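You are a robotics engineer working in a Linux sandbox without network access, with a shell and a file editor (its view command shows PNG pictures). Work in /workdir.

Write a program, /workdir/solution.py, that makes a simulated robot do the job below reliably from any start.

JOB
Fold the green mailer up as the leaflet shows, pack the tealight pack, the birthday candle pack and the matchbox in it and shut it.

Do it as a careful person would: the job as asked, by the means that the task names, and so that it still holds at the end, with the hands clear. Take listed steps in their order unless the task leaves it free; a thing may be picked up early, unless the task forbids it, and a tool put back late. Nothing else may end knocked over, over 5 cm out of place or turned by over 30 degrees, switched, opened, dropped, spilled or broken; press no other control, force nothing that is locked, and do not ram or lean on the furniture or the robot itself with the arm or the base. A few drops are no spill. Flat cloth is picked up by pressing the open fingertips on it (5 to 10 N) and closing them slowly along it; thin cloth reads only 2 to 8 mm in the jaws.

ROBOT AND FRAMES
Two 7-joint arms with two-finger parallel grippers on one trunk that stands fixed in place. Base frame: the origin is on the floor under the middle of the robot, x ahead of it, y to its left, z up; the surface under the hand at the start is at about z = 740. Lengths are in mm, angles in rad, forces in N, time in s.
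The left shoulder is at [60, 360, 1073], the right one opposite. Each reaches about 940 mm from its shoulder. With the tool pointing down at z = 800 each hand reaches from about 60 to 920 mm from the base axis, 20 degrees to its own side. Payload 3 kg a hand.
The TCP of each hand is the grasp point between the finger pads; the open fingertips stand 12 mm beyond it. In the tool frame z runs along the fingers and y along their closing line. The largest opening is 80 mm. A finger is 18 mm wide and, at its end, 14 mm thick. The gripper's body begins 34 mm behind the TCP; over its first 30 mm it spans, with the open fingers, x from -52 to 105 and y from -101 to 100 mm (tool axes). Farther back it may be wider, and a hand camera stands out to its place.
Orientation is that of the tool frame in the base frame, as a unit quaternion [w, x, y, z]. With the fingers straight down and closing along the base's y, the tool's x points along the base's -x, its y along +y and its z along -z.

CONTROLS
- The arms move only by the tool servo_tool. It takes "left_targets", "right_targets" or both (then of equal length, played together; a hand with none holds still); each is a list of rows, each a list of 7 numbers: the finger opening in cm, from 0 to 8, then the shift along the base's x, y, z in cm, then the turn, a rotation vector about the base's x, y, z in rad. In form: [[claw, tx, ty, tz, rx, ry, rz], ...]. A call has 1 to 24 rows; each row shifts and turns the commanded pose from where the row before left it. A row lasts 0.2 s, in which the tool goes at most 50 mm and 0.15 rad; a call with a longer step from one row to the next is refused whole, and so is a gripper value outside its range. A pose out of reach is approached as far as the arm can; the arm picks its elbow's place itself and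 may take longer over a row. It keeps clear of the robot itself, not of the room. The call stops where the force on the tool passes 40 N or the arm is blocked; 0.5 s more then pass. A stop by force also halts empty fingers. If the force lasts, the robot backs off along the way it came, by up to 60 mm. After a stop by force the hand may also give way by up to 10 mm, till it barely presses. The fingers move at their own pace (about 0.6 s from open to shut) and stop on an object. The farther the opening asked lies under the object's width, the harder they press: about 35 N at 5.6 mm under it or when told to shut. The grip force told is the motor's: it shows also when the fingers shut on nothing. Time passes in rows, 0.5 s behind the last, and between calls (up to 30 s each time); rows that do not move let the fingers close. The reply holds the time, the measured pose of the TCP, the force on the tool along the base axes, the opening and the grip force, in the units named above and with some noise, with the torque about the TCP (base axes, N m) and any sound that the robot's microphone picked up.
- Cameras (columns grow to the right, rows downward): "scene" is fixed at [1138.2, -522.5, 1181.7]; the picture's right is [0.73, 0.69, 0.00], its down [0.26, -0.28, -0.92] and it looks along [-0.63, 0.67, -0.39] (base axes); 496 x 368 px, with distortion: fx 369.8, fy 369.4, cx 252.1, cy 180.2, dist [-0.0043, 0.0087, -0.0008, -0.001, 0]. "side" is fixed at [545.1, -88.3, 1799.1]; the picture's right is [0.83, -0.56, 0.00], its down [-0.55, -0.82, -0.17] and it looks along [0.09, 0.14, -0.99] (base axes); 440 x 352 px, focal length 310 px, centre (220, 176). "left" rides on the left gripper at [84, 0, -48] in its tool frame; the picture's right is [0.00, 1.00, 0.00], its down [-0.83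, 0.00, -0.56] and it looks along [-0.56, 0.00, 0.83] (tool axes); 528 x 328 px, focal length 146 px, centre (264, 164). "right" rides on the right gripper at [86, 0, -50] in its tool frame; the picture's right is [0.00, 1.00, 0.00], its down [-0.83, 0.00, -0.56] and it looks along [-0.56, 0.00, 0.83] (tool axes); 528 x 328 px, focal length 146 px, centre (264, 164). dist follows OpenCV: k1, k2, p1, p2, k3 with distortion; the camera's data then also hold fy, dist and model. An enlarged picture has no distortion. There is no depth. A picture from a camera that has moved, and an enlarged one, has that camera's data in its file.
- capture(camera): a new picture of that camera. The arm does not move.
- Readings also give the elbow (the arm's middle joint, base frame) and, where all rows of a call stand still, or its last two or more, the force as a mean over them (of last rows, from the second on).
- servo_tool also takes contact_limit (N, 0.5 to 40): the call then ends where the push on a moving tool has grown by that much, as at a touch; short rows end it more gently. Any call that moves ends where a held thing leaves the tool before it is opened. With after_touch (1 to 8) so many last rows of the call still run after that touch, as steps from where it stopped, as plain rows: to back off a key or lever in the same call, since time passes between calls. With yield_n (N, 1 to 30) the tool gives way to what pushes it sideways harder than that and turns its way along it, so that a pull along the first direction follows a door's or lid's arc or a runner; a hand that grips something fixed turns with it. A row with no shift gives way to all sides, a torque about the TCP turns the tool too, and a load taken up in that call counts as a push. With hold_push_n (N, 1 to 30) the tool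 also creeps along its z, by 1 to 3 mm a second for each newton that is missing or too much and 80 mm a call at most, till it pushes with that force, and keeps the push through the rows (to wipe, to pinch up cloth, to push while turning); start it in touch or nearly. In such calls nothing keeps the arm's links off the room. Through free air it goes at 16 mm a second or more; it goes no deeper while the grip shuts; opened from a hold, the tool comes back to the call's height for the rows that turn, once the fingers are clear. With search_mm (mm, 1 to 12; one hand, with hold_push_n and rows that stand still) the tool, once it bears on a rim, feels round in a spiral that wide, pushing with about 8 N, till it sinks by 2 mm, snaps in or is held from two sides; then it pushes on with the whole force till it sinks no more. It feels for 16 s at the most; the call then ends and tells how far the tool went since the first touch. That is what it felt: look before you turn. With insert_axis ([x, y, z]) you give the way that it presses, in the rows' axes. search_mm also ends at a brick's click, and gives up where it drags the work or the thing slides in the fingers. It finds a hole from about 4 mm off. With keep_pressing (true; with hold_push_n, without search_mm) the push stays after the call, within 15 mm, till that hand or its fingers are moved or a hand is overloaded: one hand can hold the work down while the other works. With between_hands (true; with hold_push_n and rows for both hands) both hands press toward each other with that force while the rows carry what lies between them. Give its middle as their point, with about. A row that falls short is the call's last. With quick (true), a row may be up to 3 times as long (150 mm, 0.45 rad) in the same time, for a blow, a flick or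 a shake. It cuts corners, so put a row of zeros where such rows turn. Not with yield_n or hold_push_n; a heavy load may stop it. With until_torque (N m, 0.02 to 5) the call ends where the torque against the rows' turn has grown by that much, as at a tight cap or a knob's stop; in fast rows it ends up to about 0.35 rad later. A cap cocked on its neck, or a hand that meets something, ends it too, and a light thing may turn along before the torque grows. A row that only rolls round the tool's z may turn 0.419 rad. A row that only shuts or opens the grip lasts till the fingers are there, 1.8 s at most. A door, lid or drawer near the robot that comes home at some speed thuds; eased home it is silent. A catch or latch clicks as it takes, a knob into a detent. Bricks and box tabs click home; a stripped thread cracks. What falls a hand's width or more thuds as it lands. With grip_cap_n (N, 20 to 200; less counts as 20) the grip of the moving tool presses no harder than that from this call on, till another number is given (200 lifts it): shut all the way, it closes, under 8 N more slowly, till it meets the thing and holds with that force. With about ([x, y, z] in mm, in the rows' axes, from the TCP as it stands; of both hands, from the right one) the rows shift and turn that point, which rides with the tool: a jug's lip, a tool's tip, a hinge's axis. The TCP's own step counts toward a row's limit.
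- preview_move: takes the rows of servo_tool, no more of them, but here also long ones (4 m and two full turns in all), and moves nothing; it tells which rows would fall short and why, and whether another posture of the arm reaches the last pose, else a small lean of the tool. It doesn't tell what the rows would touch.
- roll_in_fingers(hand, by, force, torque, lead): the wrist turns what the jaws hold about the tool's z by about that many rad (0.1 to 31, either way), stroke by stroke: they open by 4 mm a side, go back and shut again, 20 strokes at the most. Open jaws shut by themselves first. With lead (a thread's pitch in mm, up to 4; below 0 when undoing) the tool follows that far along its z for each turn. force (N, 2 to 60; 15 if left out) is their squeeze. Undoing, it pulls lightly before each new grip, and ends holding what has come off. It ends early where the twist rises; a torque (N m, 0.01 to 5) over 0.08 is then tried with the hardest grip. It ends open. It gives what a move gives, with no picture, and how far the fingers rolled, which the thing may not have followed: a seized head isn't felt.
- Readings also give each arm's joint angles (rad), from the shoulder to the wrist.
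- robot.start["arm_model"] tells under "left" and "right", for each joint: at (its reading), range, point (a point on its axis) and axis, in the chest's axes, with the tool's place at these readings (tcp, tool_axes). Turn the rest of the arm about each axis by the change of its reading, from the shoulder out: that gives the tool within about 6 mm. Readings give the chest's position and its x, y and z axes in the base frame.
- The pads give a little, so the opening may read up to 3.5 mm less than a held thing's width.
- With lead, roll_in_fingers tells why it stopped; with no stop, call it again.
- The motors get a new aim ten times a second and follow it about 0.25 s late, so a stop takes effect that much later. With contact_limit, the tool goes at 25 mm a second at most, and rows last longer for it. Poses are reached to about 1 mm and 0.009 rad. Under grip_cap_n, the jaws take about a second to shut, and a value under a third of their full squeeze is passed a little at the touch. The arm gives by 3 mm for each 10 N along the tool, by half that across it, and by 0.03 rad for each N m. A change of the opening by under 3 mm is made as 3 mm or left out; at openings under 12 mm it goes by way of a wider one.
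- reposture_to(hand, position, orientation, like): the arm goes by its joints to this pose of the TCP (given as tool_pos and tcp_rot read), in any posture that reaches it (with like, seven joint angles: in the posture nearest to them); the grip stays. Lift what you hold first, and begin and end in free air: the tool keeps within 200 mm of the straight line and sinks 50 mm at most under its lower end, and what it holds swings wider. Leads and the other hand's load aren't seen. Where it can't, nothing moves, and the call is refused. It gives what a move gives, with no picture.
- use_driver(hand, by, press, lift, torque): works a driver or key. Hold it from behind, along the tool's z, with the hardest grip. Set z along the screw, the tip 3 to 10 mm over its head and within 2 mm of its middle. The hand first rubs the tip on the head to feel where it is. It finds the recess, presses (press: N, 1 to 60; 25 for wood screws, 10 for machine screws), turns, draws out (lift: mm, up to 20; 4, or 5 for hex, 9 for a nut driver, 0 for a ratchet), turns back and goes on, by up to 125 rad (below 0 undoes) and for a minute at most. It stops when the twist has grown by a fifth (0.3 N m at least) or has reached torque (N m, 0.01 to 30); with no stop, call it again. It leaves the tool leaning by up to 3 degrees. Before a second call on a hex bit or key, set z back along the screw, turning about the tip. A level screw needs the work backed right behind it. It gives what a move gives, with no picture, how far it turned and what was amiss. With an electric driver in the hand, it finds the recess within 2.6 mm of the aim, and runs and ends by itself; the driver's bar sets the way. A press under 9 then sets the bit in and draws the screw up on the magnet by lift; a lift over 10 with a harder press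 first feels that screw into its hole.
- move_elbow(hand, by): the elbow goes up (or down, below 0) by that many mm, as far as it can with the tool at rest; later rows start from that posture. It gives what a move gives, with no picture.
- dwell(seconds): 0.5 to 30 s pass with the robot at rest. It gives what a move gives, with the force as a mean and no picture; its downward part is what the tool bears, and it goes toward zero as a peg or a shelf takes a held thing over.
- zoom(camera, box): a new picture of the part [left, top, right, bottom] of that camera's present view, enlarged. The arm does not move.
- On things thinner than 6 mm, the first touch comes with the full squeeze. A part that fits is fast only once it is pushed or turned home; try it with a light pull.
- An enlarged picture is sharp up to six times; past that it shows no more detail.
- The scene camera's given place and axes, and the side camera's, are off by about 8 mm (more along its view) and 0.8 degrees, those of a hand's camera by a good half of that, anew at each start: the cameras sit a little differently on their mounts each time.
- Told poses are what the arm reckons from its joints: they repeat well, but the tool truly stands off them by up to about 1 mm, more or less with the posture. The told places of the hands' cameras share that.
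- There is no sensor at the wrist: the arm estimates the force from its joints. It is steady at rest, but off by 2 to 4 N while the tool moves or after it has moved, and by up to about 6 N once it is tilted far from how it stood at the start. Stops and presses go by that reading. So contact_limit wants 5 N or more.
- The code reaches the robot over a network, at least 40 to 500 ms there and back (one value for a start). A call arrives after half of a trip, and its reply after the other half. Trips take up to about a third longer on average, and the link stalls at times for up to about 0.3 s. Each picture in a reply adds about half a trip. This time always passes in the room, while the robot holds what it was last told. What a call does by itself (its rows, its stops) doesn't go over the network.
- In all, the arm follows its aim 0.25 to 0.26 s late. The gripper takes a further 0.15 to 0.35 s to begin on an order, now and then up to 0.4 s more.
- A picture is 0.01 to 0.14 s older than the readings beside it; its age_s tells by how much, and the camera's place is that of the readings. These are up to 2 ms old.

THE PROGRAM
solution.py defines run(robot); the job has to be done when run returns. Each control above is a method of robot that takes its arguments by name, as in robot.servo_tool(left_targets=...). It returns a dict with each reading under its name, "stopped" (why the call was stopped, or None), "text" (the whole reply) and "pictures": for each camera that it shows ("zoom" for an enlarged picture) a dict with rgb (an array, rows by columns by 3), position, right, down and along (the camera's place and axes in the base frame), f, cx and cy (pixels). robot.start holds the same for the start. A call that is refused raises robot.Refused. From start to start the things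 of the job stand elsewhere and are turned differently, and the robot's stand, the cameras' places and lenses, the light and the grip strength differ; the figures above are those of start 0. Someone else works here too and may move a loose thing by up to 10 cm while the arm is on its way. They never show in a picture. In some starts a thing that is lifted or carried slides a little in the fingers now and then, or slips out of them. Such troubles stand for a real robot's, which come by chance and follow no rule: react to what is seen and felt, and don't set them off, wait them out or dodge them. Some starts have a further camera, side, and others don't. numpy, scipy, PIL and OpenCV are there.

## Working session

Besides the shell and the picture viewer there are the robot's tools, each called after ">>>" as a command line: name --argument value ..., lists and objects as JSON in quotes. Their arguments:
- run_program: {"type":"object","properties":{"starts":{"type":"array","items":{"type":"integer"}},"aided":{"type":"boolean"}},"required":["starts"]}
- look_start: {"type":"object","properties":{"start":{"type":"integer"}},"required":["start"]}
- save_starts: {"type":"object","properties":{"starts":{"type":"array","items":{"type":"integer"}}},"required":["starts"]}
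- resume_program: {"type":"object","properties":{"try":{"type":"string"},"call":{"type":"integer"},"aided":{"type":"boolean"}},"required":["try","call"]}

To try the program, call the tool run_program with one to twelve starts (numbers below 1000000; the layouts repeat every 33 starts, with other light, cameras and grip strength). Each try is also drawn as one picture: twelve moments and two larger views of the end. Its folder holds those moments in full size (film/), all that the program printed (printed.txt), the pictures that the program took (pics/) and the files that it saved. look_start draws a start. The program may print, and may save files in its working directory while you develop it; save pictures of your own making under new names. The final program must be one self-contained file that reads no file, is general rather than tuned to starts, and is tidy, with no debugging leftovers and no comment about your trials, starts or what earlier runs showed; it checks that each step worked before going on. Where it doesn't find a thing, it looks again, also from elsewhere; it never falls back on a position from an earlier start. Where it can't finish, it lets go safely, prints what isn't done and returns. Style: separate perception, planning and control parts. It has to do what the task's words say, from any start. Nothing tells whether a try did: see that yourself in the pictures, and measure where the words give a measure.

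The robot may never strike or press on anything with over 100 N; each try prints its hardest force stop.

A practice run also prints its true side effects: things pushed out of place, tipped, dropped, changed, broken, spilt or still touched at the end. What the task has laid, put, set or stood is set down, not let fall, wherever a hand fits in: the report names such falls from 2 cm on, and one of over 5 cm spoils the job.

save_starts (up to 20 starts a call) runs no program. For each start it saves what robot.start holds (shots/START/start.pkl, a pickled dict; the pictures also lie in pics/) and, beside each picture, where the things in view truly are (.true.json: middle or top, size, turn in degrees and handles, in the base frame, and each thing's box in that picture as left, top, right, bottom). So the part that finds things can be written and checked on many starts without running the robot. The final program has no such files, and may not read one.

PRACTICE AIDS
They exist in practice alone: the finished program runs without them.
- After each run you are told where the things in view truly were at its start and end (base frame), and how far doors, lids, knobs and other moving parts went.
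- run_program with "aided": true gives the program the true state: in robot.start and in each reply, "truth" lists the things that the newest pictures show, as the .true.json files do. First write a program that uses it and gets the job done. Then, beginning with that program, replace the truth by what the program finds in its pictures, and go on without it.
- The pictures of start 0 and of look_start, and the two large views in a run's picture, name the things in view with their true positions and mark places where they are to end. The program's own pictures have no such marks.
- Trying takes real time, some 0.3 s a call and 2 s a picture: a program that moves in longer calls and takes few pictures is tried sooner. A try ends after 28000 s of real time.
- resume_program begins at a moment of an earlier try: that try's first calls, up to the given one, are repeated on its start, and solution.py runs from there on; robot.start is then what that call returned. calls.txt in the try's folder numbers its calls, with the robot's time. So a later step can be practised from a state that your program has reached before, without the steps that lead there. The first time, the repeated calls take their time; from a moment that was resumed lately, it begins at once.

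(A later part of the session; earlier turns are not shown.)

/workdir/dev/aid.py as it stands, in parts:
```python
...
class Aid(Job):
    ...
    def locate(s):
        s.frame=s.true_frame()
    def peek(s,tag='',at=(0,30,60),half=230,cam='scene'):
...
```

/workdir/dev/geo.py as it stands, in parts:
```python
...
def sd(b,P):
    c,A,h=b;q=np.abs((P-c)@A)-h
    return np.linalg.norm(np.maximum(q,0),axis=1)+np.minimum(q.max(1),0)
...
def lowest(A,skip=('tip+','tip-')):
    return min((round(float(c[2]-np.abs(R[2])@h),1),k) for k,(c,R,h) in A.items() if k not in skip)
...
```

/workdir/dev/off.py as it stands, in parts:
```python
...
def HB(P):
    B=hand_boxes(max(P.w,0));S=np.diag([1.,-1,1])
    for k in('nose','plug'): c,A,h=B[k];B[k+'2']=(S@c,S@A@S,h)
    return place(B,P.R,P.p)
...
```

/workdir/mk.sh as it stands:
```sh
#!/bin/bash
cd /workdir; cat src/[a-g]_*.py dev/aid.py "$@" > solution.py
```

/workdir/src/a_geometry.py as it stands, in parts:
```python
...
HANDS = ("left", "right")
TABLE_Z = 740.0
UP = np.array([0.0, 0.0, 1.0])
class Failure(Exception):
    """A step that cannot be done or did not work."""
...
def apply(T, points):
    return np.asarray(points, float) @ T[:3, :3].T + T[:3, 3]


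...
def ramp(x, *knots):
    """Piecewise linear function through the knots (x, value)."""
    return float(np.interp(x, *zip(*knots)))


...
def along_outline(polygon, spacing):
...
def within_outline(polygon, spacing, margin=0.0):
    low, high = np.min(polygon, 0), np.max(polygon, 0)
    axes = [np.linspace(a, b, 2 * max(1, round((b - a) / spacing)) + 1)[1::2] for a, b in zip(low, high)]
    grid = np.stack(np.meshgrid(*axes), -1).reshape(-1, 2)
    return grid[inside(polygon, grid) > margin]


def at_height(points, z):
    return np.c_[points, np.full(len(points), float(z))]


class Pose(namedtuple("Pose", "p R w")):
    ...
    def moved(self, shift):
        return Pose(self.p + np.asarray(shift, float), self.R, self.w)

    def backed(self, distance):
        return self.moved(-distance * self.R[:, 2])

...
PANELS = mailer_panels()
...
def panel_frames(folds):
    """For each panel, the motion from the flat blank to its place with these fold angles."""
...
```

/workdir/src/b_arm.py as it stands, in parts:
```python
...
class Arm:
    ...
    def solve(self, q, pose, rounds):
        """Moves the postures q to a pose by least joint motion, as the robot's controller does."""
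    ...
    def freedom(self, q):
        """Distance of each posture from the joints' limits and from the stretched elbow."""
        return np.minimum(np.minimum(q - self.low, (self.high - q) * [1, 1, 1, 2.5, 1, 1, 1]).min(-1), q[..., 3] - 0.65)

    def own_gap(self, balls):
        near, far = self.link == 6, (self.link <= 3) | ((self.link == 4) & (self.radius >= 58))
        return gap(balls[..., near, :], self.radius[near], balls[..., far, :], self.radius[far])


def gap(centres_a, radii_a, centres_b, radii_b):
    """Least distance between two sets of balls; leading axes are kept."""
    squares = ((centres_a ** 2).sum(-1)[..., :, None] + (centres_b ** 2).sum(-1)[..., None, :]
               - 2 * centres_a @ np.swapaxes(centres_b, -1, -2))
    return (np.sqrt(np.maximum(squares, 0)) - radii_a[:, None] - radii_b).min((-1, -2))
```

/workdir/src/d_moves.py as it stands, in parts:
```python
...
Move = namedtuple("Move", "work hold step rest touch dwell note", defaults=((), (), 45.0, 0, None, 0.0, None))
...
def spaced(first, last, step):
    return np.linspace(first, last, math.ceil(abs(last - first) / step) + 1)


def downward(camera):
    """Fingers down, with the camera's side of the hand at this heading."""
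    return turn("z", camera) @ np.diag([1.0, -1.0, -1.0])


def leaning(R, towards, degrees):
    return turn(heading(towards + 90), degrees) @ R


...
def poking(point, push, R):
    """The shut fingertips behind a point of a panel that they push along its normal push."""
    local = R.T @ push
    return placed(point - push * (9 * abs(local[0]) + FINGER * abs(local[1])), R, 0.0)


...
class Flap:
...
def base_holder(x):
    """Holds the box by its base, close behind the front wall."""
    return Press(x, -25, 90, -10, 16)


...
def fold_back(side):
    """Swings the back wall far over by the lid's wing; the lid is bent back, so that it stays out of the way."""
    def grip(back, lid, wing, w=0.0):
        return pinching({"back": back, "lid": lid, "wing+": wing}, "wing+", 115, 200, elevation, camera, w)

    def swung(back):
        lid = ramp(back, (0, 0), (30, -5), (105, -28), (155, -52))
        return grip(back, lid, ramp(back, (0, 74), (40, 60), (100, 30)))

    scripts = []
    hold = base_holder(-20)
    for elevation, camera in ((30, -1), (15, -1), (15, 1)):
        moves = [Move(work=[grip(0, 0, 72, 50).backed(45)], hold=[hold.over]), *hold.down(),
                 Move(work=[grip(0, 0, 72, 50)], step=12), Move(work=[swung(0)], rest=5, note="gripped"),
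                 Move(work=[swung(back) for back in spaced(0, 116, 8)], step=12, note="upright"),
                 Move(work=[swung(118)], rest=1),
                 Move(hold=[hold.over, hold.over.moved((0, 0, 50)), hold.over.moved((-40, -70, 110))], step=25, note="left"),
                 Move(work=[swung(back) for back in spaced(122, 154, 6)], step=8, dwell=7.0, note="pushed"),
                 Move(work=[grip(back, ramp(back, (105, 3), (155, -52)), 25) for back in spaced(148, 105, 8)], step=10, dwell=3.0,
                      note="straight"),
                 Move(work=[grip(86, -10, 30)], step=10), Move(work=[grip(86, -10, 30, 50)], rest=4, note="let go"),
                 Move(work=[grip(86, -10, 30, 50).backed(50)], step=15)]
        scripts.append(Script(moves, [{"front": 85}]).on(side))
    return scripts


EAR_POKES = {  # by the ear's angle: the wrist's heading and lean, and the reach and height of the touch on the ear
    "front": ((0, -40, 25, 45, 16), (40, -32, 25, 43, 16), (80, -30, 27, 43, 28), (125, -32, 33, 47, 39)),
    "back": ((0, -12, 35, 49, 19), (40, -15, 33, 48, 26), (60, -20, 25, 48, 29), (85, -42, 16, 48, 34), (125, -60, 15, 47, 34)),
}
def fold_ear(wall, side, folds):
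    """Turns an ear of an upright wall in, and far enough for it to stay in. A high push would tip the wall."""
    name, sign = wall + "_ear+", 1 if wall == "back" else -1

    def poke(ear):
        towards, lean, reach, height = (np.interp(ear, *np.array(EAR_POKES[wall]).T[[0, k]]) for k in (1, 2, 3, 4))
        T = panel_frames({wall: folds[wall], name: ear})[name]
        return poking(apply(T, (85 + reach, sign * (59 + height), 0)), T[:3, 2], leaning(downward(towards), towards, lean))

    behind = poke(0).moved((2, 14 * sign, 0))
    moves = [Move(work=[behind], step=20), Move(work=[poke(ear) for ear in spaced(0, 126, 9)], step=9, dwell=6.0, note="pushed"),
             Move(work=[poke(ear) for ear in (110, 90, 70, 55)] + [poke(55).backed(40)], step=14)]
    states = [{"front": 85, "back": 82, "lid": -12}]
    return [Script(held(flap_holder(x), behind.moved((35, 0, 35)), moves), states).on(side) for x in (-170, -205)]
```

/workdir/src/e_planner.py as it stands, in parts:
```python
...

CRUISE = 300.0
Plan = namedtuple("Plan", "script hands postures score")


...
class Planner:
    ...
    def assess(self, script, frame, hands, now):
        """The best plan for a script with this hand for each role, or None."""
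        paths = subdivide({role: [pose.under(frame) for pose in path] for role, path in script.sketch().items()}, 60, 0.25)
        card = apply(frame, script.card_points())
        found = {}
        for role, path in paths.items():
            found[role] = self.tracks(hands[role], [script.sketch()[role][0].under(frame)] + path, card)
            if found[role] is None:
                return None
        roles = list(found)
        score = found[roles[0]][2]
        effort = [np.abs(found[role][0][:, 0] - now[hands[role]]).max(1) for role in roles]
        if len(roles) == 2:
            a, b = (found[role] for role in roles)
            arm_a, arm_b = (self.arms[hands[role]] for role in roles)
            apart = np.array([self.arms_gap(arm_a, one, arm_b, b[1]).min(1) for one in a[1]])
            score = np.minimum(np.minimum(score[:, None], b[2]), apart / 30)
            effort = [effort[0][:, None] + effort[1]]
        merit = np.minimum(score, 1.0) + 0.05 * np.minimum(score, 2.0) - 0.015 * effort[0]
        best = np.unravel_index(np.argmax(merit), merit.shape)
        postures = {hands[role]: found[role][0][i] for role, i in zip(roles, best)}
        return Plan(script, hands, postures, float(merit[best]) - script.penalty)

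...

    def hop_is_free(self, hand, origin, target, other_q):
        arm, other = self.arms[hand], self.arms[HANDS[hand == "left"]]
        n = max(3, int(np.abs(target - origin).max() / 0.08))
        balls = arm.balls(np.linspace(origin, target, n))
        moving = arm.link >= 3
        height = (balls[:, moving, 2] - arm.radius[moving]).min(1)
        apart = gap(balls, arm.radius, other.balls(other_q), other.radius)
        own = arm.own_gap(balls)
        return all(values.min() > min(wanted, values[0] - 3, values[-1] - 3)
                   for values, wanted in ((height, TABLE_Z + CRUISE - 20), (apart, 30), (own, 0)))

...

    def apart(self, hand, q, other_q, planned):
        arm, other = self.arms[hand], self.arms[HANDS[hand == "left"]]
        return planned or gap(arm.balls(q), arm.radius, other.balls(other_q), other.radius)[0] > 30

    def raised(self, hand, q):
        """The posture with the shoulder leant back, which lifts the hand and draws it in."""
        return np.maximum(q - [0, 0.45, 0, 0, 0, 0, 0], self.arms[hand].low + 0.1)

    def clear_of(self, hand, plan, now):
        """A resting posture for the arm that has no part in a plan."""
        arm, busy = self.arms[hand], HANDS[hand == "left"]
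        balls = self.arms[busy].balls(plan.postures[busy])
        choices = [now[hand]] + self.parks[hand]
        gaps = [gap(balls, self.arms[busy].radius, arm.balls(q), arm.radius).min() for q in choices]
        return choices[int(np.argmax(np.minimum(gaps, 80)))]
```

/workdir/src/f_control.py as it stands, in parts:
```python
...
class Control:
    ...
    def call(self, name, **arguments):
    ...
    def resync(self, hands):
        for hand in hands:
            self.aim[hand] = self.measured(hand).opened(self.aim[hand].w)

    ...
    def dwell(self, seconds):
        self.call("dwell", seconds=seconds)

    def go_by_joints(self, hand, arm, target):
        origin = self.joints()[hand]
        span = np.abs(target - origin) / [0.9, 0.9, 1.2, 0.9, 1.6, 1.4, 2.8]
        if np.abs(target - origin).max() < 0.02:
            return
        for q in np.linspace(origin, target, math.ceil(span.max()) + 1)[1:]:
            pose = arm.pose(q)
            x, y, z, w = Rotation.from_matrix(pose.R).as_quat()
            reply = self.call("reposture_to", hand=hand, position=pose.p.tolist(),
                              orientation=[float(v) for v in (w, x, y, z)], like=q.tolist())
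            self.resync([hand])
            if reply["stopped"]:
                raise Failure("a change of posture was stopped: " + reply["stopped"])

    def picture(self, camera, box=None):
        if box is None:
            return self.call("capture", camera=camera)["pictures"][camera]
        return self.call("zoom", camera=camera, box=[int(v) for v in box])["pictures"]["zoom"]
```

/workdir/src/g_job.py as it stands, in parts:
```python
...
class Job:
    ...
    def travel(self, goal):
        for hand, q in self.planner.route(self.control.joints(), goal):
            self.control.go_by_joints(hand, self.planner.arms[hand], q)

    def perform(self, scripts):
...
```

```bash
cd /workdir; python3 - <<'E'
s=open('src/e_planner.py').read()
a=s.index('    def hop_is_free');b=s.index('    def apart(')
s=s[:a]+'''    def hop(self, hand, origin, target, other_q):
        """Postures that lead from one to another over all that is on the table and past the other arm, or None."""
        arm, other = self.arms[hand], self.arms[HANDS[hand == "left"]]
        moving = arm.link >= 3

        def heights(balls):
            return (balls[:, moving, 2] - arm.radius[moving]).min(1) - TABLE_Z

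        if np.abs(target - origin).max() < 0.02:
            return []
        stops = np.linspace(origin, target, math.ceil((np.abs(target - origin) / JOINT_STRIDE).max()) + 1)
        if len(stops) == 2 and heights(arm.balls(stops.mean(0)))[0] < CRUISE - 20:
            stops = np.linspace(origin, target, 3)
        for i, lack in list(enumerate(CRUISE + 20 - heights(arm.balls(stops))))[1:-1]:
            if lack > 0:
                stops[i] = arm.solve(stops[i:i + 1], arm.pose(stops[i]).moved(UP * lack), 5)[0][0]
        balls = arm.balls(np.vstack([np.linspace(a, b, 10) for a, b in zip(stops, stops[1:])]))
        checks = ((heights(balls), CRUISE - 25), (gap(balls, arm.radius, other.balls(other_q), other.radius), 30),
                  (arm.own_gap(balls), 0))
        free = all(values.min() > min(wanted, values[0] - 3, values[-1] - 3) for values, wanted in checks)
        return list(stops[1:]) if free and arm.freedom(stops[1:]).min() > 0.02 else None

    def route(self, now, goal):
        """Joint moves, one arm at a time, from the postures now to the goal's."""
        stops = {hand: [now[hand], goal[hand]] + self.parks[hand] for hand in HANDS}
        ways = {(0, 0): []}
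        queue = [(0, 0)]
        for state in queue:
            if (1, 1) in ways:
                return ways[1, 1]
            for k, hand in enumerate(HANDS):
                other_q = stops[HANDS[1 - k]][state[1 - k]]
                for i, q in enumerate(stops[hand]):
                    after = (i, state[1]) if k == 0 else (state[0], i)
                    if after in ways or not self.apart(hand, q, other_q, after == (1, 1)):
                        continue
                    hop = self.hop(hand, stops[hand][state[k]], q, other_q)
                    if hop is not None:
                        ways[after] = ways[state] + [(hand, q) for q in hop]
                        queue.append(after)
        raise Failure("no free way for the arms")

'''+s[b:]
a=s.index('    def raised(');b=s.index('    def clear_of')
s=s[:a]+s[b:]
s=s.replace("CRUISE = 300.0\n","CRUISE = 300.0\nJOINT_STRIDE = np.array([0.9, 0.9, 1.2, 0.9, 1.6, 1.4, 2.8])\n")
s=s.replace("effort = [np.abs(found[role][0][:, 0] - now[hands[role]]).max(1) for role in roles]","effort = [np.abs(found[role][0][:, 0] - now[hands[role]]).max(1) + np.abs(found[role][0][:, 0, 2]) for role in roles]")
open('src/e_planner.py','w').write(s)
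s=open('src/f_control.py').read()
a=s.index('    def go_by_joints');b=s.index('    def picture')
s=s[:a]+'''    def go_by_joints(self, hand, pose, q):
        x, y, z, w = Rotation.from_matrix(pose.R).as_quat()
        reply = self.call("reposture_to", hand=hand, position=pose.p.tolist(),
                          orientation=[float(v) for v in (w, x, y, z)], like=q.tolist())
        self.resync([hand])
        if reply["stopped"]:
            raise Failure("a change of posture was stopped: " + reply["stopped"])

'''+s[b:]
open('src/f_control.py','w').write(s)
s=open('src/g_job.py').read()
s=s.replace("go_by_joints(hand, self.planner.arms[hand], q)","go_by_joints(hand, self.planner.arms[hand].pose(q), q)")
open('src/g_job.py','w').write(s)
E
sed -i 's/^for wall,other in/raise_=0\nfor wall,other in/' /tmp/t.py 2>/dev/null
cat > /tmp/t.py <<'E'
exec(open('/workdir/dev/off.py').read())
CO={n:at_height(np.vstack([along_outline(p.outline,4),within_outline(p.outline,14)]),1.5) for n,p in PANELS.items()}
def pose(wall,e,hd,t,r,h):
    name=wall+'_ear+';T=panel_frames({wall:85,name:e})[name];sg=-1 if wall=='front' else 1
    return poking(apply(T,(85+r,sg*(59+h),0)),T[:3,2],leaning(downward(hd),hd,t))
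for wall,other,hs in(('back',0,(30,36)),('front',72,(26,32))):
 for h in hs:
  r=47;name=wall+'_ear+';K=(0,20,40,60,80,100,124);C=[]
  for e in K:
    folds={'front':85,'back':85,'lid':-13,'back_ear+':other,'front_ear+':other,name:e}
    F=panel_frames(folds);own=apply(F[name],CO[name]);pts=np.vstack([apply(F[n],CO[n]) for n in F if n!=name and '-' not in n])
    c={}
    for hd,t in itertools.product(range(30,-106,-15),(5,15,25,35,42)):
        A=HB(pose(wall,e,hd,t,r,h))
        g=min(sd(b,pts).min()-1.5 for k,b in A.items());g=min(g,lowest(A)[0]-2)
        o=min(sd(b,own).min()-1.5+(8 if k[:3]=='fin' else 4 if k[:4]=='root' else 0) for k,b in A.items() if k[:3]!='tip')
        c[hd,t]=(min(g,o,12),round(g),round(o))
    C.append(c)
  best={k:(v[0],[k]) for k,v in C[0].items()}
  cost=lambda k,j:((k[0]-j[0])/22)**2+((k[1]-j[1])/12)**2
  for c in C[1:]:
    nb={}
    for k,v in c.items():
        p=max(best,key=lambda j:best[j][0]-cost(k,j));nb[k]=(best[p][0]+v[0]-cost(k,p),best[p][1]+[k])
    best=nb
  path=max(best.values())[1]
  print(wall,h,[(e,k,c[k][1:]) for e,k,c in zip(K,path,C)])
E
python3 /tmp/t.py
```

```text
back 30 [(0, (0, 42), (2, 6)), (20, (0, 42), (3, 11)), (40, (0, 35), (13, 15)), (60, (-15, 25), (13, 13)), (80, (-30, 15), (9, 11)), (100, (-45, 15), (7, 13)), (124, (-75, 15), (16, 12))]
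back 36 [(0, (-15, 42), (1, 8)), (20, (-15, 42), (8, 12)), (40, (0, 35), (14, 18)), (60, (-15, 25), (15, 17)), (80, (-45, 15), (13, 14)), (100, (-45, 15), (13, 17)), (124, (-60, 15), (14, 18))]
front 26 [(0, (-30, 35), (11, 11)), (20, (-30, 35), (13, 16)), (40, (-30, 35), (14, 18)), (60, (-30, 35), (16, 17)), (80, (-30, 35), (12, 15)), (100, (-30, 35), (5, 8)), (124, (-15, 42), (1, 4))]
front 32 [(0, (-30, 35), (17, 12)), (20, (-30, 35), (19, 17)), (40, (-30, 35), (20, 19)), (60, (-30, 35), (22, 17)), (80, (-30, 35), (13, 16)), (100, (-30, 35), (8, 12)), (124, (-30, 25), (4, 6))]
```

```bash
cd /workdir; python3 - <<'E'
s=open('src/d_moves.py').read()
a=s.index('EAR_POKES');b=s.index('    behind = poke(0)')
s=s[:a]+'''EAR_POKES = {  # by the ear's angle: the heading of the wrist and its lean
    "front": ((0, -30, 35), (90, -30, 35), (125, -28, 28)),
    "back": ((0, -5, 41), (20, -5, 40), (40, -5, 35), (60, -15, 25), (80, -38, 15), (100, -48, 15), (125, -68, 15)),
}


def fold_ear(wall, side, folds):
    """Turns an ear of an upright wall in, and far enough for it to stay in. The fingertips keep to one
    spot on the ear, for any sliding would tip the wall."""
    name, sign = wall + "_ear+", 1 if wall == "back" else -1

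    def poke(ear):
        towards, lean = (np.interp(ear, *np.array(EAR_POKES[wall]).T[[0, k]]) for k in (1, 2))
        T = panel_frames({wall: ramp(ear, (10, folds[wall]), (70, 87)), name: ear})[name]
        return poking(apply(T, (132.5, sign * 91, 0)), T[:3, 2], leaning(downward(towards), towards, lean))

'''+s[b:]
s=s.replace("[poke(ear) for ear in (110, 90, 70, 55)] + [poke(55).backed(40)]","[poke(ear) for ear in (110, 90, 70, 58)] + [poke(58).backed(40)]")
s=s.replace("(105, -28), (155, -52))\n","(105, -26), (155, -42))\n").replace("spaced(122, 154, 6)","spaced(122, 152, 6)")
s=s.replace('''                 Move(work=[grip(back, ramp(back, (105, 3), (155, -52)), 25) for back in spaced(148, 105, 8)], step=10, dwell=3.0,
                      note="straight"),
                 Move(work=[grip(86, -10, 30)], step=10), Move(work=[grip(86, -10, 30, 50)], rest=4, note="let go"),
                 Move(work=[grip(86, -10, 30, 50).backed(50)], step=15)]''','''                 Move(work=[grip(back, ramp(back, (90, -15), (155, -42)), 30) for back in spaced(145, 90, 10)], step=12),
                 Move(work=[grip(90, -15, 30, 50)], rest=4), Move(work=[grip(90, -15, 30, 50).backed(50)], step=15)]''')
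s=s.replace("hold = base_holder(-20)","hold = base_holder(-32)")
open('src/d_moves.py','w').write(s)
E
cat > dev/x3.py <<'E'
def main(j):
    j.locate();j.perform(fold_back('-'));j.peek('back done');j.control.dwell(30);j.peek('waited')
    for wall,side in(('back','+'),('front','+'),('back','-'),('front','-')):
        j.locate();j.perform(fold_ear(wall,side,j.tfolds));j.peek('ear done')
E
./mk.sh dev/x3.py
```

```text
(no output)
```

>>> resume_program --try "032_start8" --call 44 --aided true

```text
start 8: the program ran to its end; ended at 286 s after 96 calls; force stops 0; side effects: none; picture: runs/036_start8/film.png
truly, at the start (base frame, mm): green mailer middle [536.0, 137.0, 741.0], turned -71.0 degrees; tealight pack middle [744.0, -168.0, 749.0], turned 167.0 degrees; green mailer inside top [540.0, 139.0, 743.0], turned -71.0 degrees; birthday candle pack middle [743.0, -15.0, 748.0], turned 124.0 degrees; matchbox middle [812.0, 34.0, 748.0], turned 137.0 degrees; green mailer left back ear middle [586.0, 272.0, 741.0], turned to 0.0 degrees (shut 90.0, open 0.0); green mailer left wall top middle [486.0, 286.0, 741.0], turned to 0.0 degrees (shut 90.0, open 0.0); green mailer left outer wall middle [498.0, 252.0, 741.0], turned to -0.0 degrees (shut 90.0, open 0.0); green mailer left inner wall middle [475.0, 319.0, 741.0], turned to 0.0 degrees (shut 90.0, open 0.0); green mailer left lid wing middle [676.0, 292.0, 741.0], turned to 0.0 degrees (shut 90.0, open 0.0); green mailer back wall middle [623.0, 167.0, 741.0], turned to -0.0 degrees (shut 90.0, open 0.0); green mailer right inner wall middle [598.0, -45.0, 741.0], turned to 0.0 degrees (shut 90.0, open 0.0); green mailer left front ear middle [415.0, 214.0, 741.0], turned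 to -0.0 degrees (shut 90.0, open 0.0); green mailer right wall top middle [587.0, -11.0, 741.0], turned to 0.0 degrees (shut 90.0, open 0.0); green mailer lid middle [708.0, 196.0, 741.0], turned to -0.0 degrees (shut 90.0, open 0.0); green mailer right outer wall middle [575.0, 23.0, 741.0], turned to -0.0 degrees (shut 90.0, open 0.0)
truly, at the end (base frame, mm): green mailer middle [541.0, 136.0, 742.0], turned -73.0 degrees; tealight pack middle [744.0, -168.0, 749.0], turned 167.0 degrees; green mailer inside top [545.0, 137.0, 743.0], turned -73.0 degrees; birthday candle pack middle [743.0, -15.0, 748.0], turned 124.0 degrees; matchbox middle [812.0, 34.0, 748.0], turned 137.0 degrees; green mailer left lid wing middle [598.0, 245.0, 865.0], turned to 62.6 degrees (shut 90.0, open 0.0); green mailer tuck flap middle [681.0, 177.0, 930.0], turned to -4.4 degrees (shut 90.0, open 0.0); green mailer right lid wing middle [670.0, 69.0, 855.0], turned to 1.4 degrees (shut 90.0, open 0.0); green mailer lid middle [641.0, 166.0, 855.0], turned to -10.3 degrees (shut 90.0, open 0.0); green mailer left back ear middle [557.0, 239.0, 778.0], turned to 68.0 degrees (shut 90.0, open 0.0); green mailer right back ear middle [610.0, 59.0, 779.0], turned to 70.4 degrees (shut 90.0, open 0.0); green mailer right front ear middle [530.0, 37.0, 776.0], turned to 74.9 degrees (shut 90.0, open 0.0); green mailer left front ear middle [447.0, 224.0, 772.0], turned to -0.8 degrees (shut 90.0, open 0.0); green mailer right wall top middle [586.0, -15.0, 742.0], turned to -0.2 degrees (shut 90.0, open 0.0); green mailer right inner wall middle [596.0, -48.0, 741.0], turned to 0.2 degrees (shut 90.0, open 0.0); green mailer left wall top middle [496.0, 286.0, 742.0], turned to -0.2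 degrees (shut 90.0, open 0.0)
truly, parts that move: green mailer left back ear turns from 90 (shut) to 0 (open) degrees: 0 at the start, -6.8 to 116.7 on the way, 68 at the end; green mailer left wall top turns from 90 (shut) to 0 (open) degrees: 0 at the start, -0.3 to 0.7 on the way, -0.2 at the end; green mailer left outer wall turns from 90 (shut) to 0 (open) degrees: -0 at the start, -0 to 2.5 on the way, 0.1 at the end; green mailer left inner wall turns from 90 (shut) to 0 (open) degrees: 0 at the start, -0.4 to 0.5 on the way, 0.2 at the end; green mailer left lid wing turns from 90 (shut) to 0 (open) degrees: 0 at the start, 0 to 73.9 on the way, 62.6 at the end; green mailer back wall turns from 90 (shut) to 0 (open) degrees: -0 at the start, -0 to 106.3 on the way, 75.4 at the end; green mailer right inner wall turns from 90 (shut) to 0 (open) degrees: 0 at the start, 0 to 0.6 on the way, 0.2 at the end; green mailer left front ear turns from 90 (shut) to 0 (open) degrees: -0 at the start, -0.9 to -0 on the way, -0.8 at the end
plan (1, {'work': 'left', 'hold': 'right'}, 0.69) 0.4s
#15 gripped | wing-=74 front=84 fe+=-1 fe-=-1 | box [0.3 1.  1. ] 0 0 | l[-1.1  1.4 -0.7] r[ 0.5 -5.  15.5] w 2.8 79.9
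#19 upright | wing-=31 lid=-15 back=105 outer+=1 front=84 fe+=-1 fe-=-1 | box [-1.6 -1.5  1. ] 1 0 | l[-1.8  4.6  2.7] r[-0.7 -4.4 13.8] w 3.1 79.9
#23 left | wing-=32 lid=-12 back=103 outer+=1? front=84 fe+=-1 fe-=-1 | box [ 0.2 -8.4  2. ] -1 0 | l[-0.6  3.7  9.1] r[-0.5  0.5  1.4] w 2.9 79.9
#27 pushed | wing-=29 lid=-25 back=136 tuck=-15 be-=-7 outer+=1? front=84 fe+=-1 fe-=-1 outer-=2 | box [ 5.6 -1.8  5. ] 1 3 | l[ 1.3 -0.9 20. ] r[-0.3 -1.7 -1.3] w 2.9 79.9
#33 back done | wing-=48 lid=-9 back=78 be+=-1 tuck=-4 be-=-1? outer+=1 front=84 fe+=-1 fe-=-1 outer-=1? top-=1? | box [ 2.1 -5.9  1. ] -3 0 | l[-0.1  0.3  0.1] r[ 0.2 -2.   0. ] w 49.6 79.9
#36 waited | wing-=48 lid=-9 back=78 be+=-1 tuck=-4 be-=-1? outer+=1 front=84 fe+=-1 fe-=-1 outer-=1? top-=1? | box [ 2.1 -5.9  1. ] -3 0 | l[-0.   0.2  0.2] r[ 0.1 -2.1 -0.1] w 49.6 79.9
plan (0, {'work': 'right', 'hold': 'left'}, 0.97) 0.2s
#50 pushed | wing-=48? lid=-9? back=79 be+=121 tuck=-4? be-=-1 front=84 fe+=-1 fe-=-1 | box [ 0.7 -0.3  1. ] -1 0 | l[-1.2 -3.6 19.7] r[-0.7 -1.9  2.2] w 79.4 0.0
#55 ear done | wing-=48 lid=-10 wing+=1 back=72 be+=70 tuck=-4 be-=-1 front=84? fe+=-1 fe-=-1 | box [0. 1. 1.] 0 0 | l[-0.3  0.8 -0.4] r[-0.8 -2.3 -0.1] w 79.7 0.0
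plan (0, {'work': 'right', 'hold': 'left'}, 1.06) 0.2s
#68 pushed | wing-=48? lid=-10? wing+=1? back=72 be+=70 tuck=-4? be-=-1 front=88 fe+=128 fe-=-1 top+=1 | box [-1.1  3.4  2. ] 1 0 | l[-0.4 -0.7 16. ] r[ 0.5 -1.6  1.3] w 79.7 0.0
#73 ear done | wing-=48 lid=-10 wing+=1 back=72 be+=70 tuck=-4 be-=-1 front=81? fe+=75 fe-=-1 top+=1? inner+=1? | box [-1.1  3.4  2. ] 1 0 | l[ 0.2 -0.6 -2. ] r[-0.8 -1.1  1.7] w 79.7 0.0
plan (0, {'work': 'left', 'hold': 'right'}, 0.96) 0.2s
#87 pushed | wing-=48? lid=-10? wing+=1? back=75 be+=70 tuck=-4? be-=117 front=81 fe+=75 fe-=-1 | box [-0.2  0.1  2. ] -0 0 | l[0.2 0.2 0. ] r[-1.5 -4.1 15.3] w 0.0 79.9
#92 ear done | wing-=63 lid=-10 wing+=1 back=73 be+=70 tuck=-4 be-=68 front=81? fe+=75 fe-=-1 | box [0.1 1.  2. ] -0 0 | l[ 1.3  1.3 -1.1] r[-1.7 -0.3 -1.9] w 0.0 79.9
plan None 0.2s
FAILURE the arms cannot reach
#96 failed | wing-=63 lid=-10 wing+=1 back=73 be+=70 tuck=-4 be-=68 front=81? fe+=75 fe-=-1 | box [-0.  0.  2.] 0 0 | l[ 1.3  1.3 -1.1] r[-1.7 -0.3 -1.9] w 0.0 79.9
```

```bash
cd /workdir && ls && ls src dev && wc -l src/* && cat mk.sh && cat src/a_geometry.py src/b_arm.py
```

```text
dev
last.sh
mk.sh
mont.py
pics
runs
shots
solution.py
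src
start0
dev:
aid.py
chk.py
e1.py
e10.py
e11.py
e2.py
e3.py
e4.py
e5.py
e6.py
e7.py
e8.py
e9.py
exp.py
geo.py
kin.py
lib0.py
off.py
old_ear.py
seq.py
util.py
x1.py
x2.py
x3.py

src:
a_geometry.py
b_arm.py
d_moves.py
e_planner.py
f_control.py
g_job.py
  203 src/a_geometry.py
  111 src/b_arm.py
  210 src/d_moves.py
  157 src/e_planner.py
   81 src/f_control.py
   42 src/g_job.py
  804 total
#!/bin/bash
cd /workdir; cat src/[a-g]_*.py dev/aid.py "$@" > solution.py
"""Folds the green mailer, packs the three small packs into it and shuts it.

Parts: geometry and models, perception, planning, control, and the job itself.
Lengths are in mm and angles in degrees, except for joint angles (rad).
The mailer frame has its origin on the table under the middle of the box's
base, x along its long side, y towards the lid and z up.
"""
import itertools
import math
from collections import namedtuple

import cv2
import numpy as np
from scipy import ndimage, optimize
from scipy.spatial.transform import Rotation

HANDS = ("left", "right")
TABLE_Z = 740.0
UP = np.array([0.0, 0.0, 1.0])


class Failure(Exception):
    """A step that cannot be done or did not work."""


# ----------------------------------------------------------------- geometry

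def turn(axis, degrees):
    axis = np.eye(3)["xyz".index(axis)] if isinstance(axis, str) else unit(axis)
    return Rotation.from_rotvec(axis * math.radians(degrees)).as_matrix()


def unit(v):
    return np.asarray(v, float) / np.linalg.norm(v)


def heading(degrees):
    return np.array([math.cos(math.radians(degrees)), math.sin(math.radians(degrees)), 0.0])


def cos_sin(degrees):
    return math.cos(math.radians(degrees)), math.sin(math.radians(degrees))


def rigid(R=np.eye(3), p=(0, 0, 0)):
    T = np.eye(4)
    T[:3, :3], T[:3, 3] = R, p
    return T


def apply(T, points):
    return np.asarray(points, float) @ T[:3, :3].T + T[:3, 3]


def on_table(x, y, yaw):
    return rigid(turn("z", yaw), (x, y, TABLE_Z))


def yaw_of(T):
    return math.degrees(math.atan2(T[1, 0], T[0, 0]))


def wrap(degrees):
    return (degrees + 180.0) % 360.0 - 180.0


def ramp(x, *knots):
    """Piecewise linear function through the knots (x, value)."""
    return float(np.interp(x, *zip(*knots)))


def inside(polygon, points):
    """Signed distance of points to a polygon in the plane, positive within."""
    outline = np.asarray(polygon, np.float32)
    return np.array([cv2.pointPolygonTest(outline, (float(x), float(y)), True)
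                     for x, y in np.asarray(points)[:, :2]])


def along_outline(polygon, spacing):
    corners = np.asarray(polygon, float)
    parts = []
    for a, b in zip(corners, np.roll(corners, -1, 0)):
        n = max(1, round(np.linalg.norm(b - a) / spacing))
        parts.append(a + (b - a) * np.arange(n)[:, None] / n)
    return np.vstack(parts)


def within_outline(polygon, spacing, margin=0.0):
    low, high = np.min(polygon, 0), np.max(polygon, 0)
    axes = [np.linspace(a, b, 2 * max(1, round((b - a) / spacing)) + 1)[1::2] for a, b in zip(low, high)]
    grid = np.stack(np.meshgrid(*axes), -1).reshape(-1, 2)
    return grid[inside(polygon, grid) > margin]


def at_height(points, z):
    return np.c_[points, np.full(len(points), float(z))]


class Pose(namedtuple("Pose", "p R w")):
    """Place and axes of a tool, and the opening of its jaws."""

    def moved(self, shift):
        return Pose(self.p + np.asarray(shift, float), self.R, self.w)

    def backed(self, distance):
        return self.moved(-distance * self.R[:, 2])

    def opened(self, w):
        return Pose(self.p, self.R, w)

    def under(self, T):
        return Pose(apply(T, self.p), T[:3, :3] @ self.R, self.w)

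    def mirrored(self):
        flip = np.diag([-1.0, 1.0, 1.0])
        return Pose(flip @ self.p, flip @ self.R @ np.diag([1.0, -1.0, 1.0]), self.w)

    def steps_to(self, other, shift, angle):
        """How many equal steps of at most that shift and angle (rad) lead to the other pose."""
        turned = Rotation.from_matrix(other.R @ self.R.T).magnitude()
        return max(1, math.ceil(max(np.linalg.norm(other.p - self.p) / shift, turned / angle) - 1e-6))

    def towards(self, other, part):
        vector = Rotation.from_matrix(other.R @ self.R.T).as_rotvec()
        R = Rotation.from_rotvec(vector * part).as_matrix() @ self.R
        return Pose(self.p + (other.p - self.p) * part, R, other.w)


def subdivide(paths, shift, angle):
    """Cuts paths of poses that are played together into short steps; the first poses are left out."""
    length = max(len(path) for path in paths.values())
    padded = {key: list(path) + [path[-1]] * (length - len(path)) for key, path in paths.items()}
    steps = {key: [] for key in paths}
    for i in range(1, length):
        n = max(path[i - 1].steps_to(path[i], shift, angle) for path in padded.values())
        for key, path in padded.items():
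            steps[key] += [path[i - 1].towards(path[i], (k + 1) / n) for k in range(n)]
    return steps


# ------------------------------------------------------- model of the mailer

CARD = 3.0
Panel = namedtuple("Panel", "parent hinge axis outline")


def rectangle(x0, x1, y0, y1):
    return [(x0, y0), (x1, y0), (x1, y1), (x0, y1)]


def mailer_panels():
    """The panels of the flat blank; the names of the side panels end in the sign of their x."""
    ear = [(85, 61.5), (137, 61.5), (139, 64), (139, 106), (115, 119.5), (85, 121)]
    wing = [(77, 126), (87, 128.5), (98, 134), (109, 143), (116, 153), (122, 167), (128, 189),
            (131, 211), (77, 231)]
    tuck = [(72, 238.6), (72, 277), (69, 287), (62, 294), (52, 297)]
    notch = [(-11, -123.4), (-8, -116), (0, -112.4), (8, -116), (11, -123.4)]
    panels = {
        "base": Panel(None, None, None, rectangle(-88.3, 88.3, -59, 59)),
        "front": Panel("base", (0, -59), (-1, 0), [(-85, -123.4)] + notch + [(85, -123.4), (85, -59), (-85, -59)]),
        "back": Panel("base", (0, 59), (1, 0), rectangle(-85, 85, 59, 124)),
        "lid": Panel("back", (0, 124), (1, 0), rectangle(-77, 77, 124, 238.6)),
        "tuck": Panel("lid", (0, 238.6), (1, 0), tuck + [(-x, y) for x, y in tuck[::-1]]),
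    }
    for side, g in (("+", 1), ("-", -1)):
        for name, parent, x, outline in (
                ("front_ear", "front", 85, [(x, -y) for x, y in ear]),
                ("back_ear", "back", 85, ear),
                ("outer", "base", 88.3, rectangle(88.3, 153.2, -60.5, 60.5)),
                ("top", "outer" + side, 153.2, rectangle(153.2, 160, -56, 56)),
                ("inner", "top" + side, 160, [(160, -56), (222, -53), (222, 53), (160, 56)]),
                ("wing", "lid", 77, wing)):
            panels[name + side] = Panel(parent, (g * x, 0), (0, -g), [(g * x, y) for x, y in outline])
    return panels


PANELS = mailer_panels()
PANEL_POINTS = {name: at_height(np.vstack([along_outline(p.outline, 12), within_outline(p.outline, 20)]), CARD / 2)
                for name, p in PANELS.items()}


def panel_frames(folds):
    """For each panel, the motion from the flat blank to its place with these fold angles."""
    frames = {"base": np.eye(4)}
    for name, panel in PANELS.items():
        if panel.parent:
            c, s = cos_sin(folds.get(name, 0.0))
            ax, ay = panel.axis
            K = np.array([[0, 0, ay], [0, 0, -ax], [-ay, ax, 0]], float)
            R = np.eye(3) + s * K + (1 - c) * K @ K
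            hinge = np.array([*panel.hinge, CARD / 2])
            frames[name] = frames[panel.parent] @ rigid(R, hinge - R @ hinge)
    return frames


def mailer_points(folds):
    return np.vstack([apply(T, PANEL_POINTS[name]) for name, T in panel_frames(folds).items()])


def other_side(name):
    return name.translate(str.maketrans("+-", "-+"))


# ---------------------------------------------------------- model of an arm

TIP = 12.0
FINGER = 14.0
HAND_BALLS = np.array(
    [(0, y, z, r) for y in (-76, -38, 0, 38, 76) for z, r in ((-56, 27), (-80, 31))]
    + [(-34, 0, -52, 22), (-34, 0, -70, 22), (94, 0, -62, 22), (58, 0, -80, 22), (0, 0, -125, 48), (0, 0, -165, 48)]
    + [(0, y, -16, 20) for y in (-45, 0, 45)], float)


class Arm:
    """Kinematics of one arm, for many postures at once, and balls that cover it."""

    def __init__(self, start, hand):
        model = start["arm_model"][hand]
        chest = rigid(np.array(start["chest axes"], float).T, start["chest position"])
        self.rest = np.array(model["at"], float)
        self.low, self.high = np.array(model["range"], float).T
        self.point = apply(chest, model["point"])
        self.axis = np.array([unit(chest[:3, :3] @ a) for a in model["axis"]])
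        axes = Rotation.from_matrix(np.array(model["tool_axes"], float).T).as_matrix()
        self.tool = chest @ rigid(axes, model["tcp"])
        self.cross = np.array([np.cross(np.eye(3), a) for a in self.axis])
        self.sign = 1 if hand == "right" else -1
        balls = self.cover()
        self.link = np.array([b[0] for b in balls])
        self.centre = np.array([b[1] for b in balls])
        self.radius = np.array([b[2] for b in balls], float)

    def cover(self):
        shoulder, elbow, wrist = self.point[1], self.point[3], self.point[5]
        fore = self.axis[4] * np.sign(self.axis[4] @ (wrist - elbow))
        side, across = self.axis[5] * self.sign, np.cross(fore, self.axis[5])
        z = self.tool[:3, 2]
        flange = self.tool[:3, 3] - 207 * z
        balls = [(0, shoulder - UP * t, 85) for t in (0, 120, 240)]
        balls += [(2, shoulder + unit(self.point[2] - shoulder) * t, 70) for t in (100, 200, 280)]
        balls += [(3, elbow + self.axis[3] * t, 66) for t in (-55, 0, 55)]
        balls += [(4, wrist - fore * t + side * y, r) for t, y, r in (
            (330, 0, 60), (280, 0, 60), (230, 0, 60), (180, 25, 58), (135, 58, 50), (90, 85, 42), (55, 92, 40), (0, 55, 56))]
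        balls += [(4, wrist + 20 * d + 100 * side, 35) for d in (fore, -fore, across, -across)]
        balls += [(5, wrist + unit(flange - wrist) * t + side * y, 56) for t, y in ((0, 5), (0, -35), (44, -25))]
        balls += [(5, flange + z * t, 50) for t in (-38, 0)]
        fittings = [(-46, -46 * self.sign, -122, 32), (0, 60 * self.sign, -112, 18), (0, 90 * self.sign, -112, 18)]
        return balls + [(6, apply(self.tool, b[:3]), b[3]) for b in list(HAND_BALLS) + fittings]

    def links(self, q):
        d = (np.atleast_2d(q) - self.rest)[:, :, None, None]
        steps = np.zeros(d.shape[:2] + (4, 4))
        steps[..., :3, :3] = np.eye(3) + np.sin(d) * self.cross + (1 - np.cos(d)) * (self.cross @ self.cross)
        steps[..., :3, 3] = self.point - np.einsum("njab,jb->nja", steps[..., :3, :3], self.point)
        steps[..., 3, 3] = 1
        for j in range(1, 7):
            steps[:, j] = steps[:, j - 1] @ steps[:, j]
        return steps

    def pose(self, q, w=0.0):
        T = self.links(q)[0, 6] @ self.tool
        return Pose(T[:3, 3], T[:3, :3], w)

    def balls(self, q):
        T = self.links(q)[:, self.link]
        return np.einsum("nkab,kb->nka", T[..., :3, :3], self.centre) + T[..., :3, 3]

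    def solve(self, q, pose, rounds):
        """Moves the postures q to a pose by least joint motion, as the robot's controller does."""
        for i in range(rounds + 1):
            T = self.links(q)
            tool = T[:, 6] @ self.tool
            error = np.c_[(pose.p - tool[:, :3, 3]) / 300,
                          Rotation.from_matrix(pose.R @ tool[:, :3, :3].transpose(0, 2, 1)).as_rotvec()]
            size = np.linalg.norm(error, axis=1)
            if i == rounds or size.max() < 1e-3:
                return q, size < 0.01
            axis = np.einsum("njab,jb->nja", T[..., :3, :3], self.axis)
            point = np.einsum("njab,jb->nja", T[..., :3, :3], self.point) + T[..., :3, 3]
            J = np.concatenate([np.cross(axis, tool[:, None, :3, 3] - point) / 300, axis], 2)
            error *= np.minimum(1, 0.4 / np.maximum(size, 1e-9))[:, None]
            weights = np.linalg.solve(J.transpose(0, 2, 1) @ J + 1e-3 * np.eye(6), error[..., None])
            q = np.clip(q + (J @ weights)[..., 0], self.low, self.high)

    def postures(self, pose):
        """Distinct postures with the elbow up that reach a pose."""
        offset = pose.p - self.point[0]
        bearing = math.atan2(offset[1], offset[0]) * self.axis[0][2]
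        seeds = np.array([(bearing + swing, 0.3, -swing, 1.9, twist, 1.1, spin)
                          for swing in np.linspace(-1.5, 1.5, 7) for twist in (-1.4, 0, 1.4)
                          for spin in (-2.8, -0.8, 1.2)])
        q, reached = self.solve(seeds, pose, 30)
        found = []
        for posture in q[reached]:
            if all(np.abs(posture - other).max() > 0.2 for other in found):
                found.append(posture)
        return np.array(found).reshape(-1, 7)

    def freedom(self, q):
        """Distance of each posture from the joints' limits and from the stretched elbow."""
        return np.minimum(np.minimum(q - self.low, (self.high - q) * [1, 1, 1, 2.5, 1, 1, 1]).min(-1), q[..., 3] - 0.65)

    def own_gap(self, balls):
        near, far = self.link == 6, (self.link <= 3) | ((self.link == 4) & (self.radius >= 58))
        return gap(balls[..., near, :], self.radius[near], balls[..., far, :], self.radius[far])


def gap(centres_a, radii_a, centres_b, radii_b):
    """Least distance between two sets of balls; leading axes are kept."""
    squares = ((centres_a ** 2).sum(-1)[..., :, None] + (centres_b ** 2).sum(-1)[..., None, :]
               - 2 * centres_a @ np.swapaxes(centres_b, -1, -2))
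    return (np.sqrt(np.maximum(squares, 0)) - radii_a[:, None] - radii_b).min((-1, -2))
```

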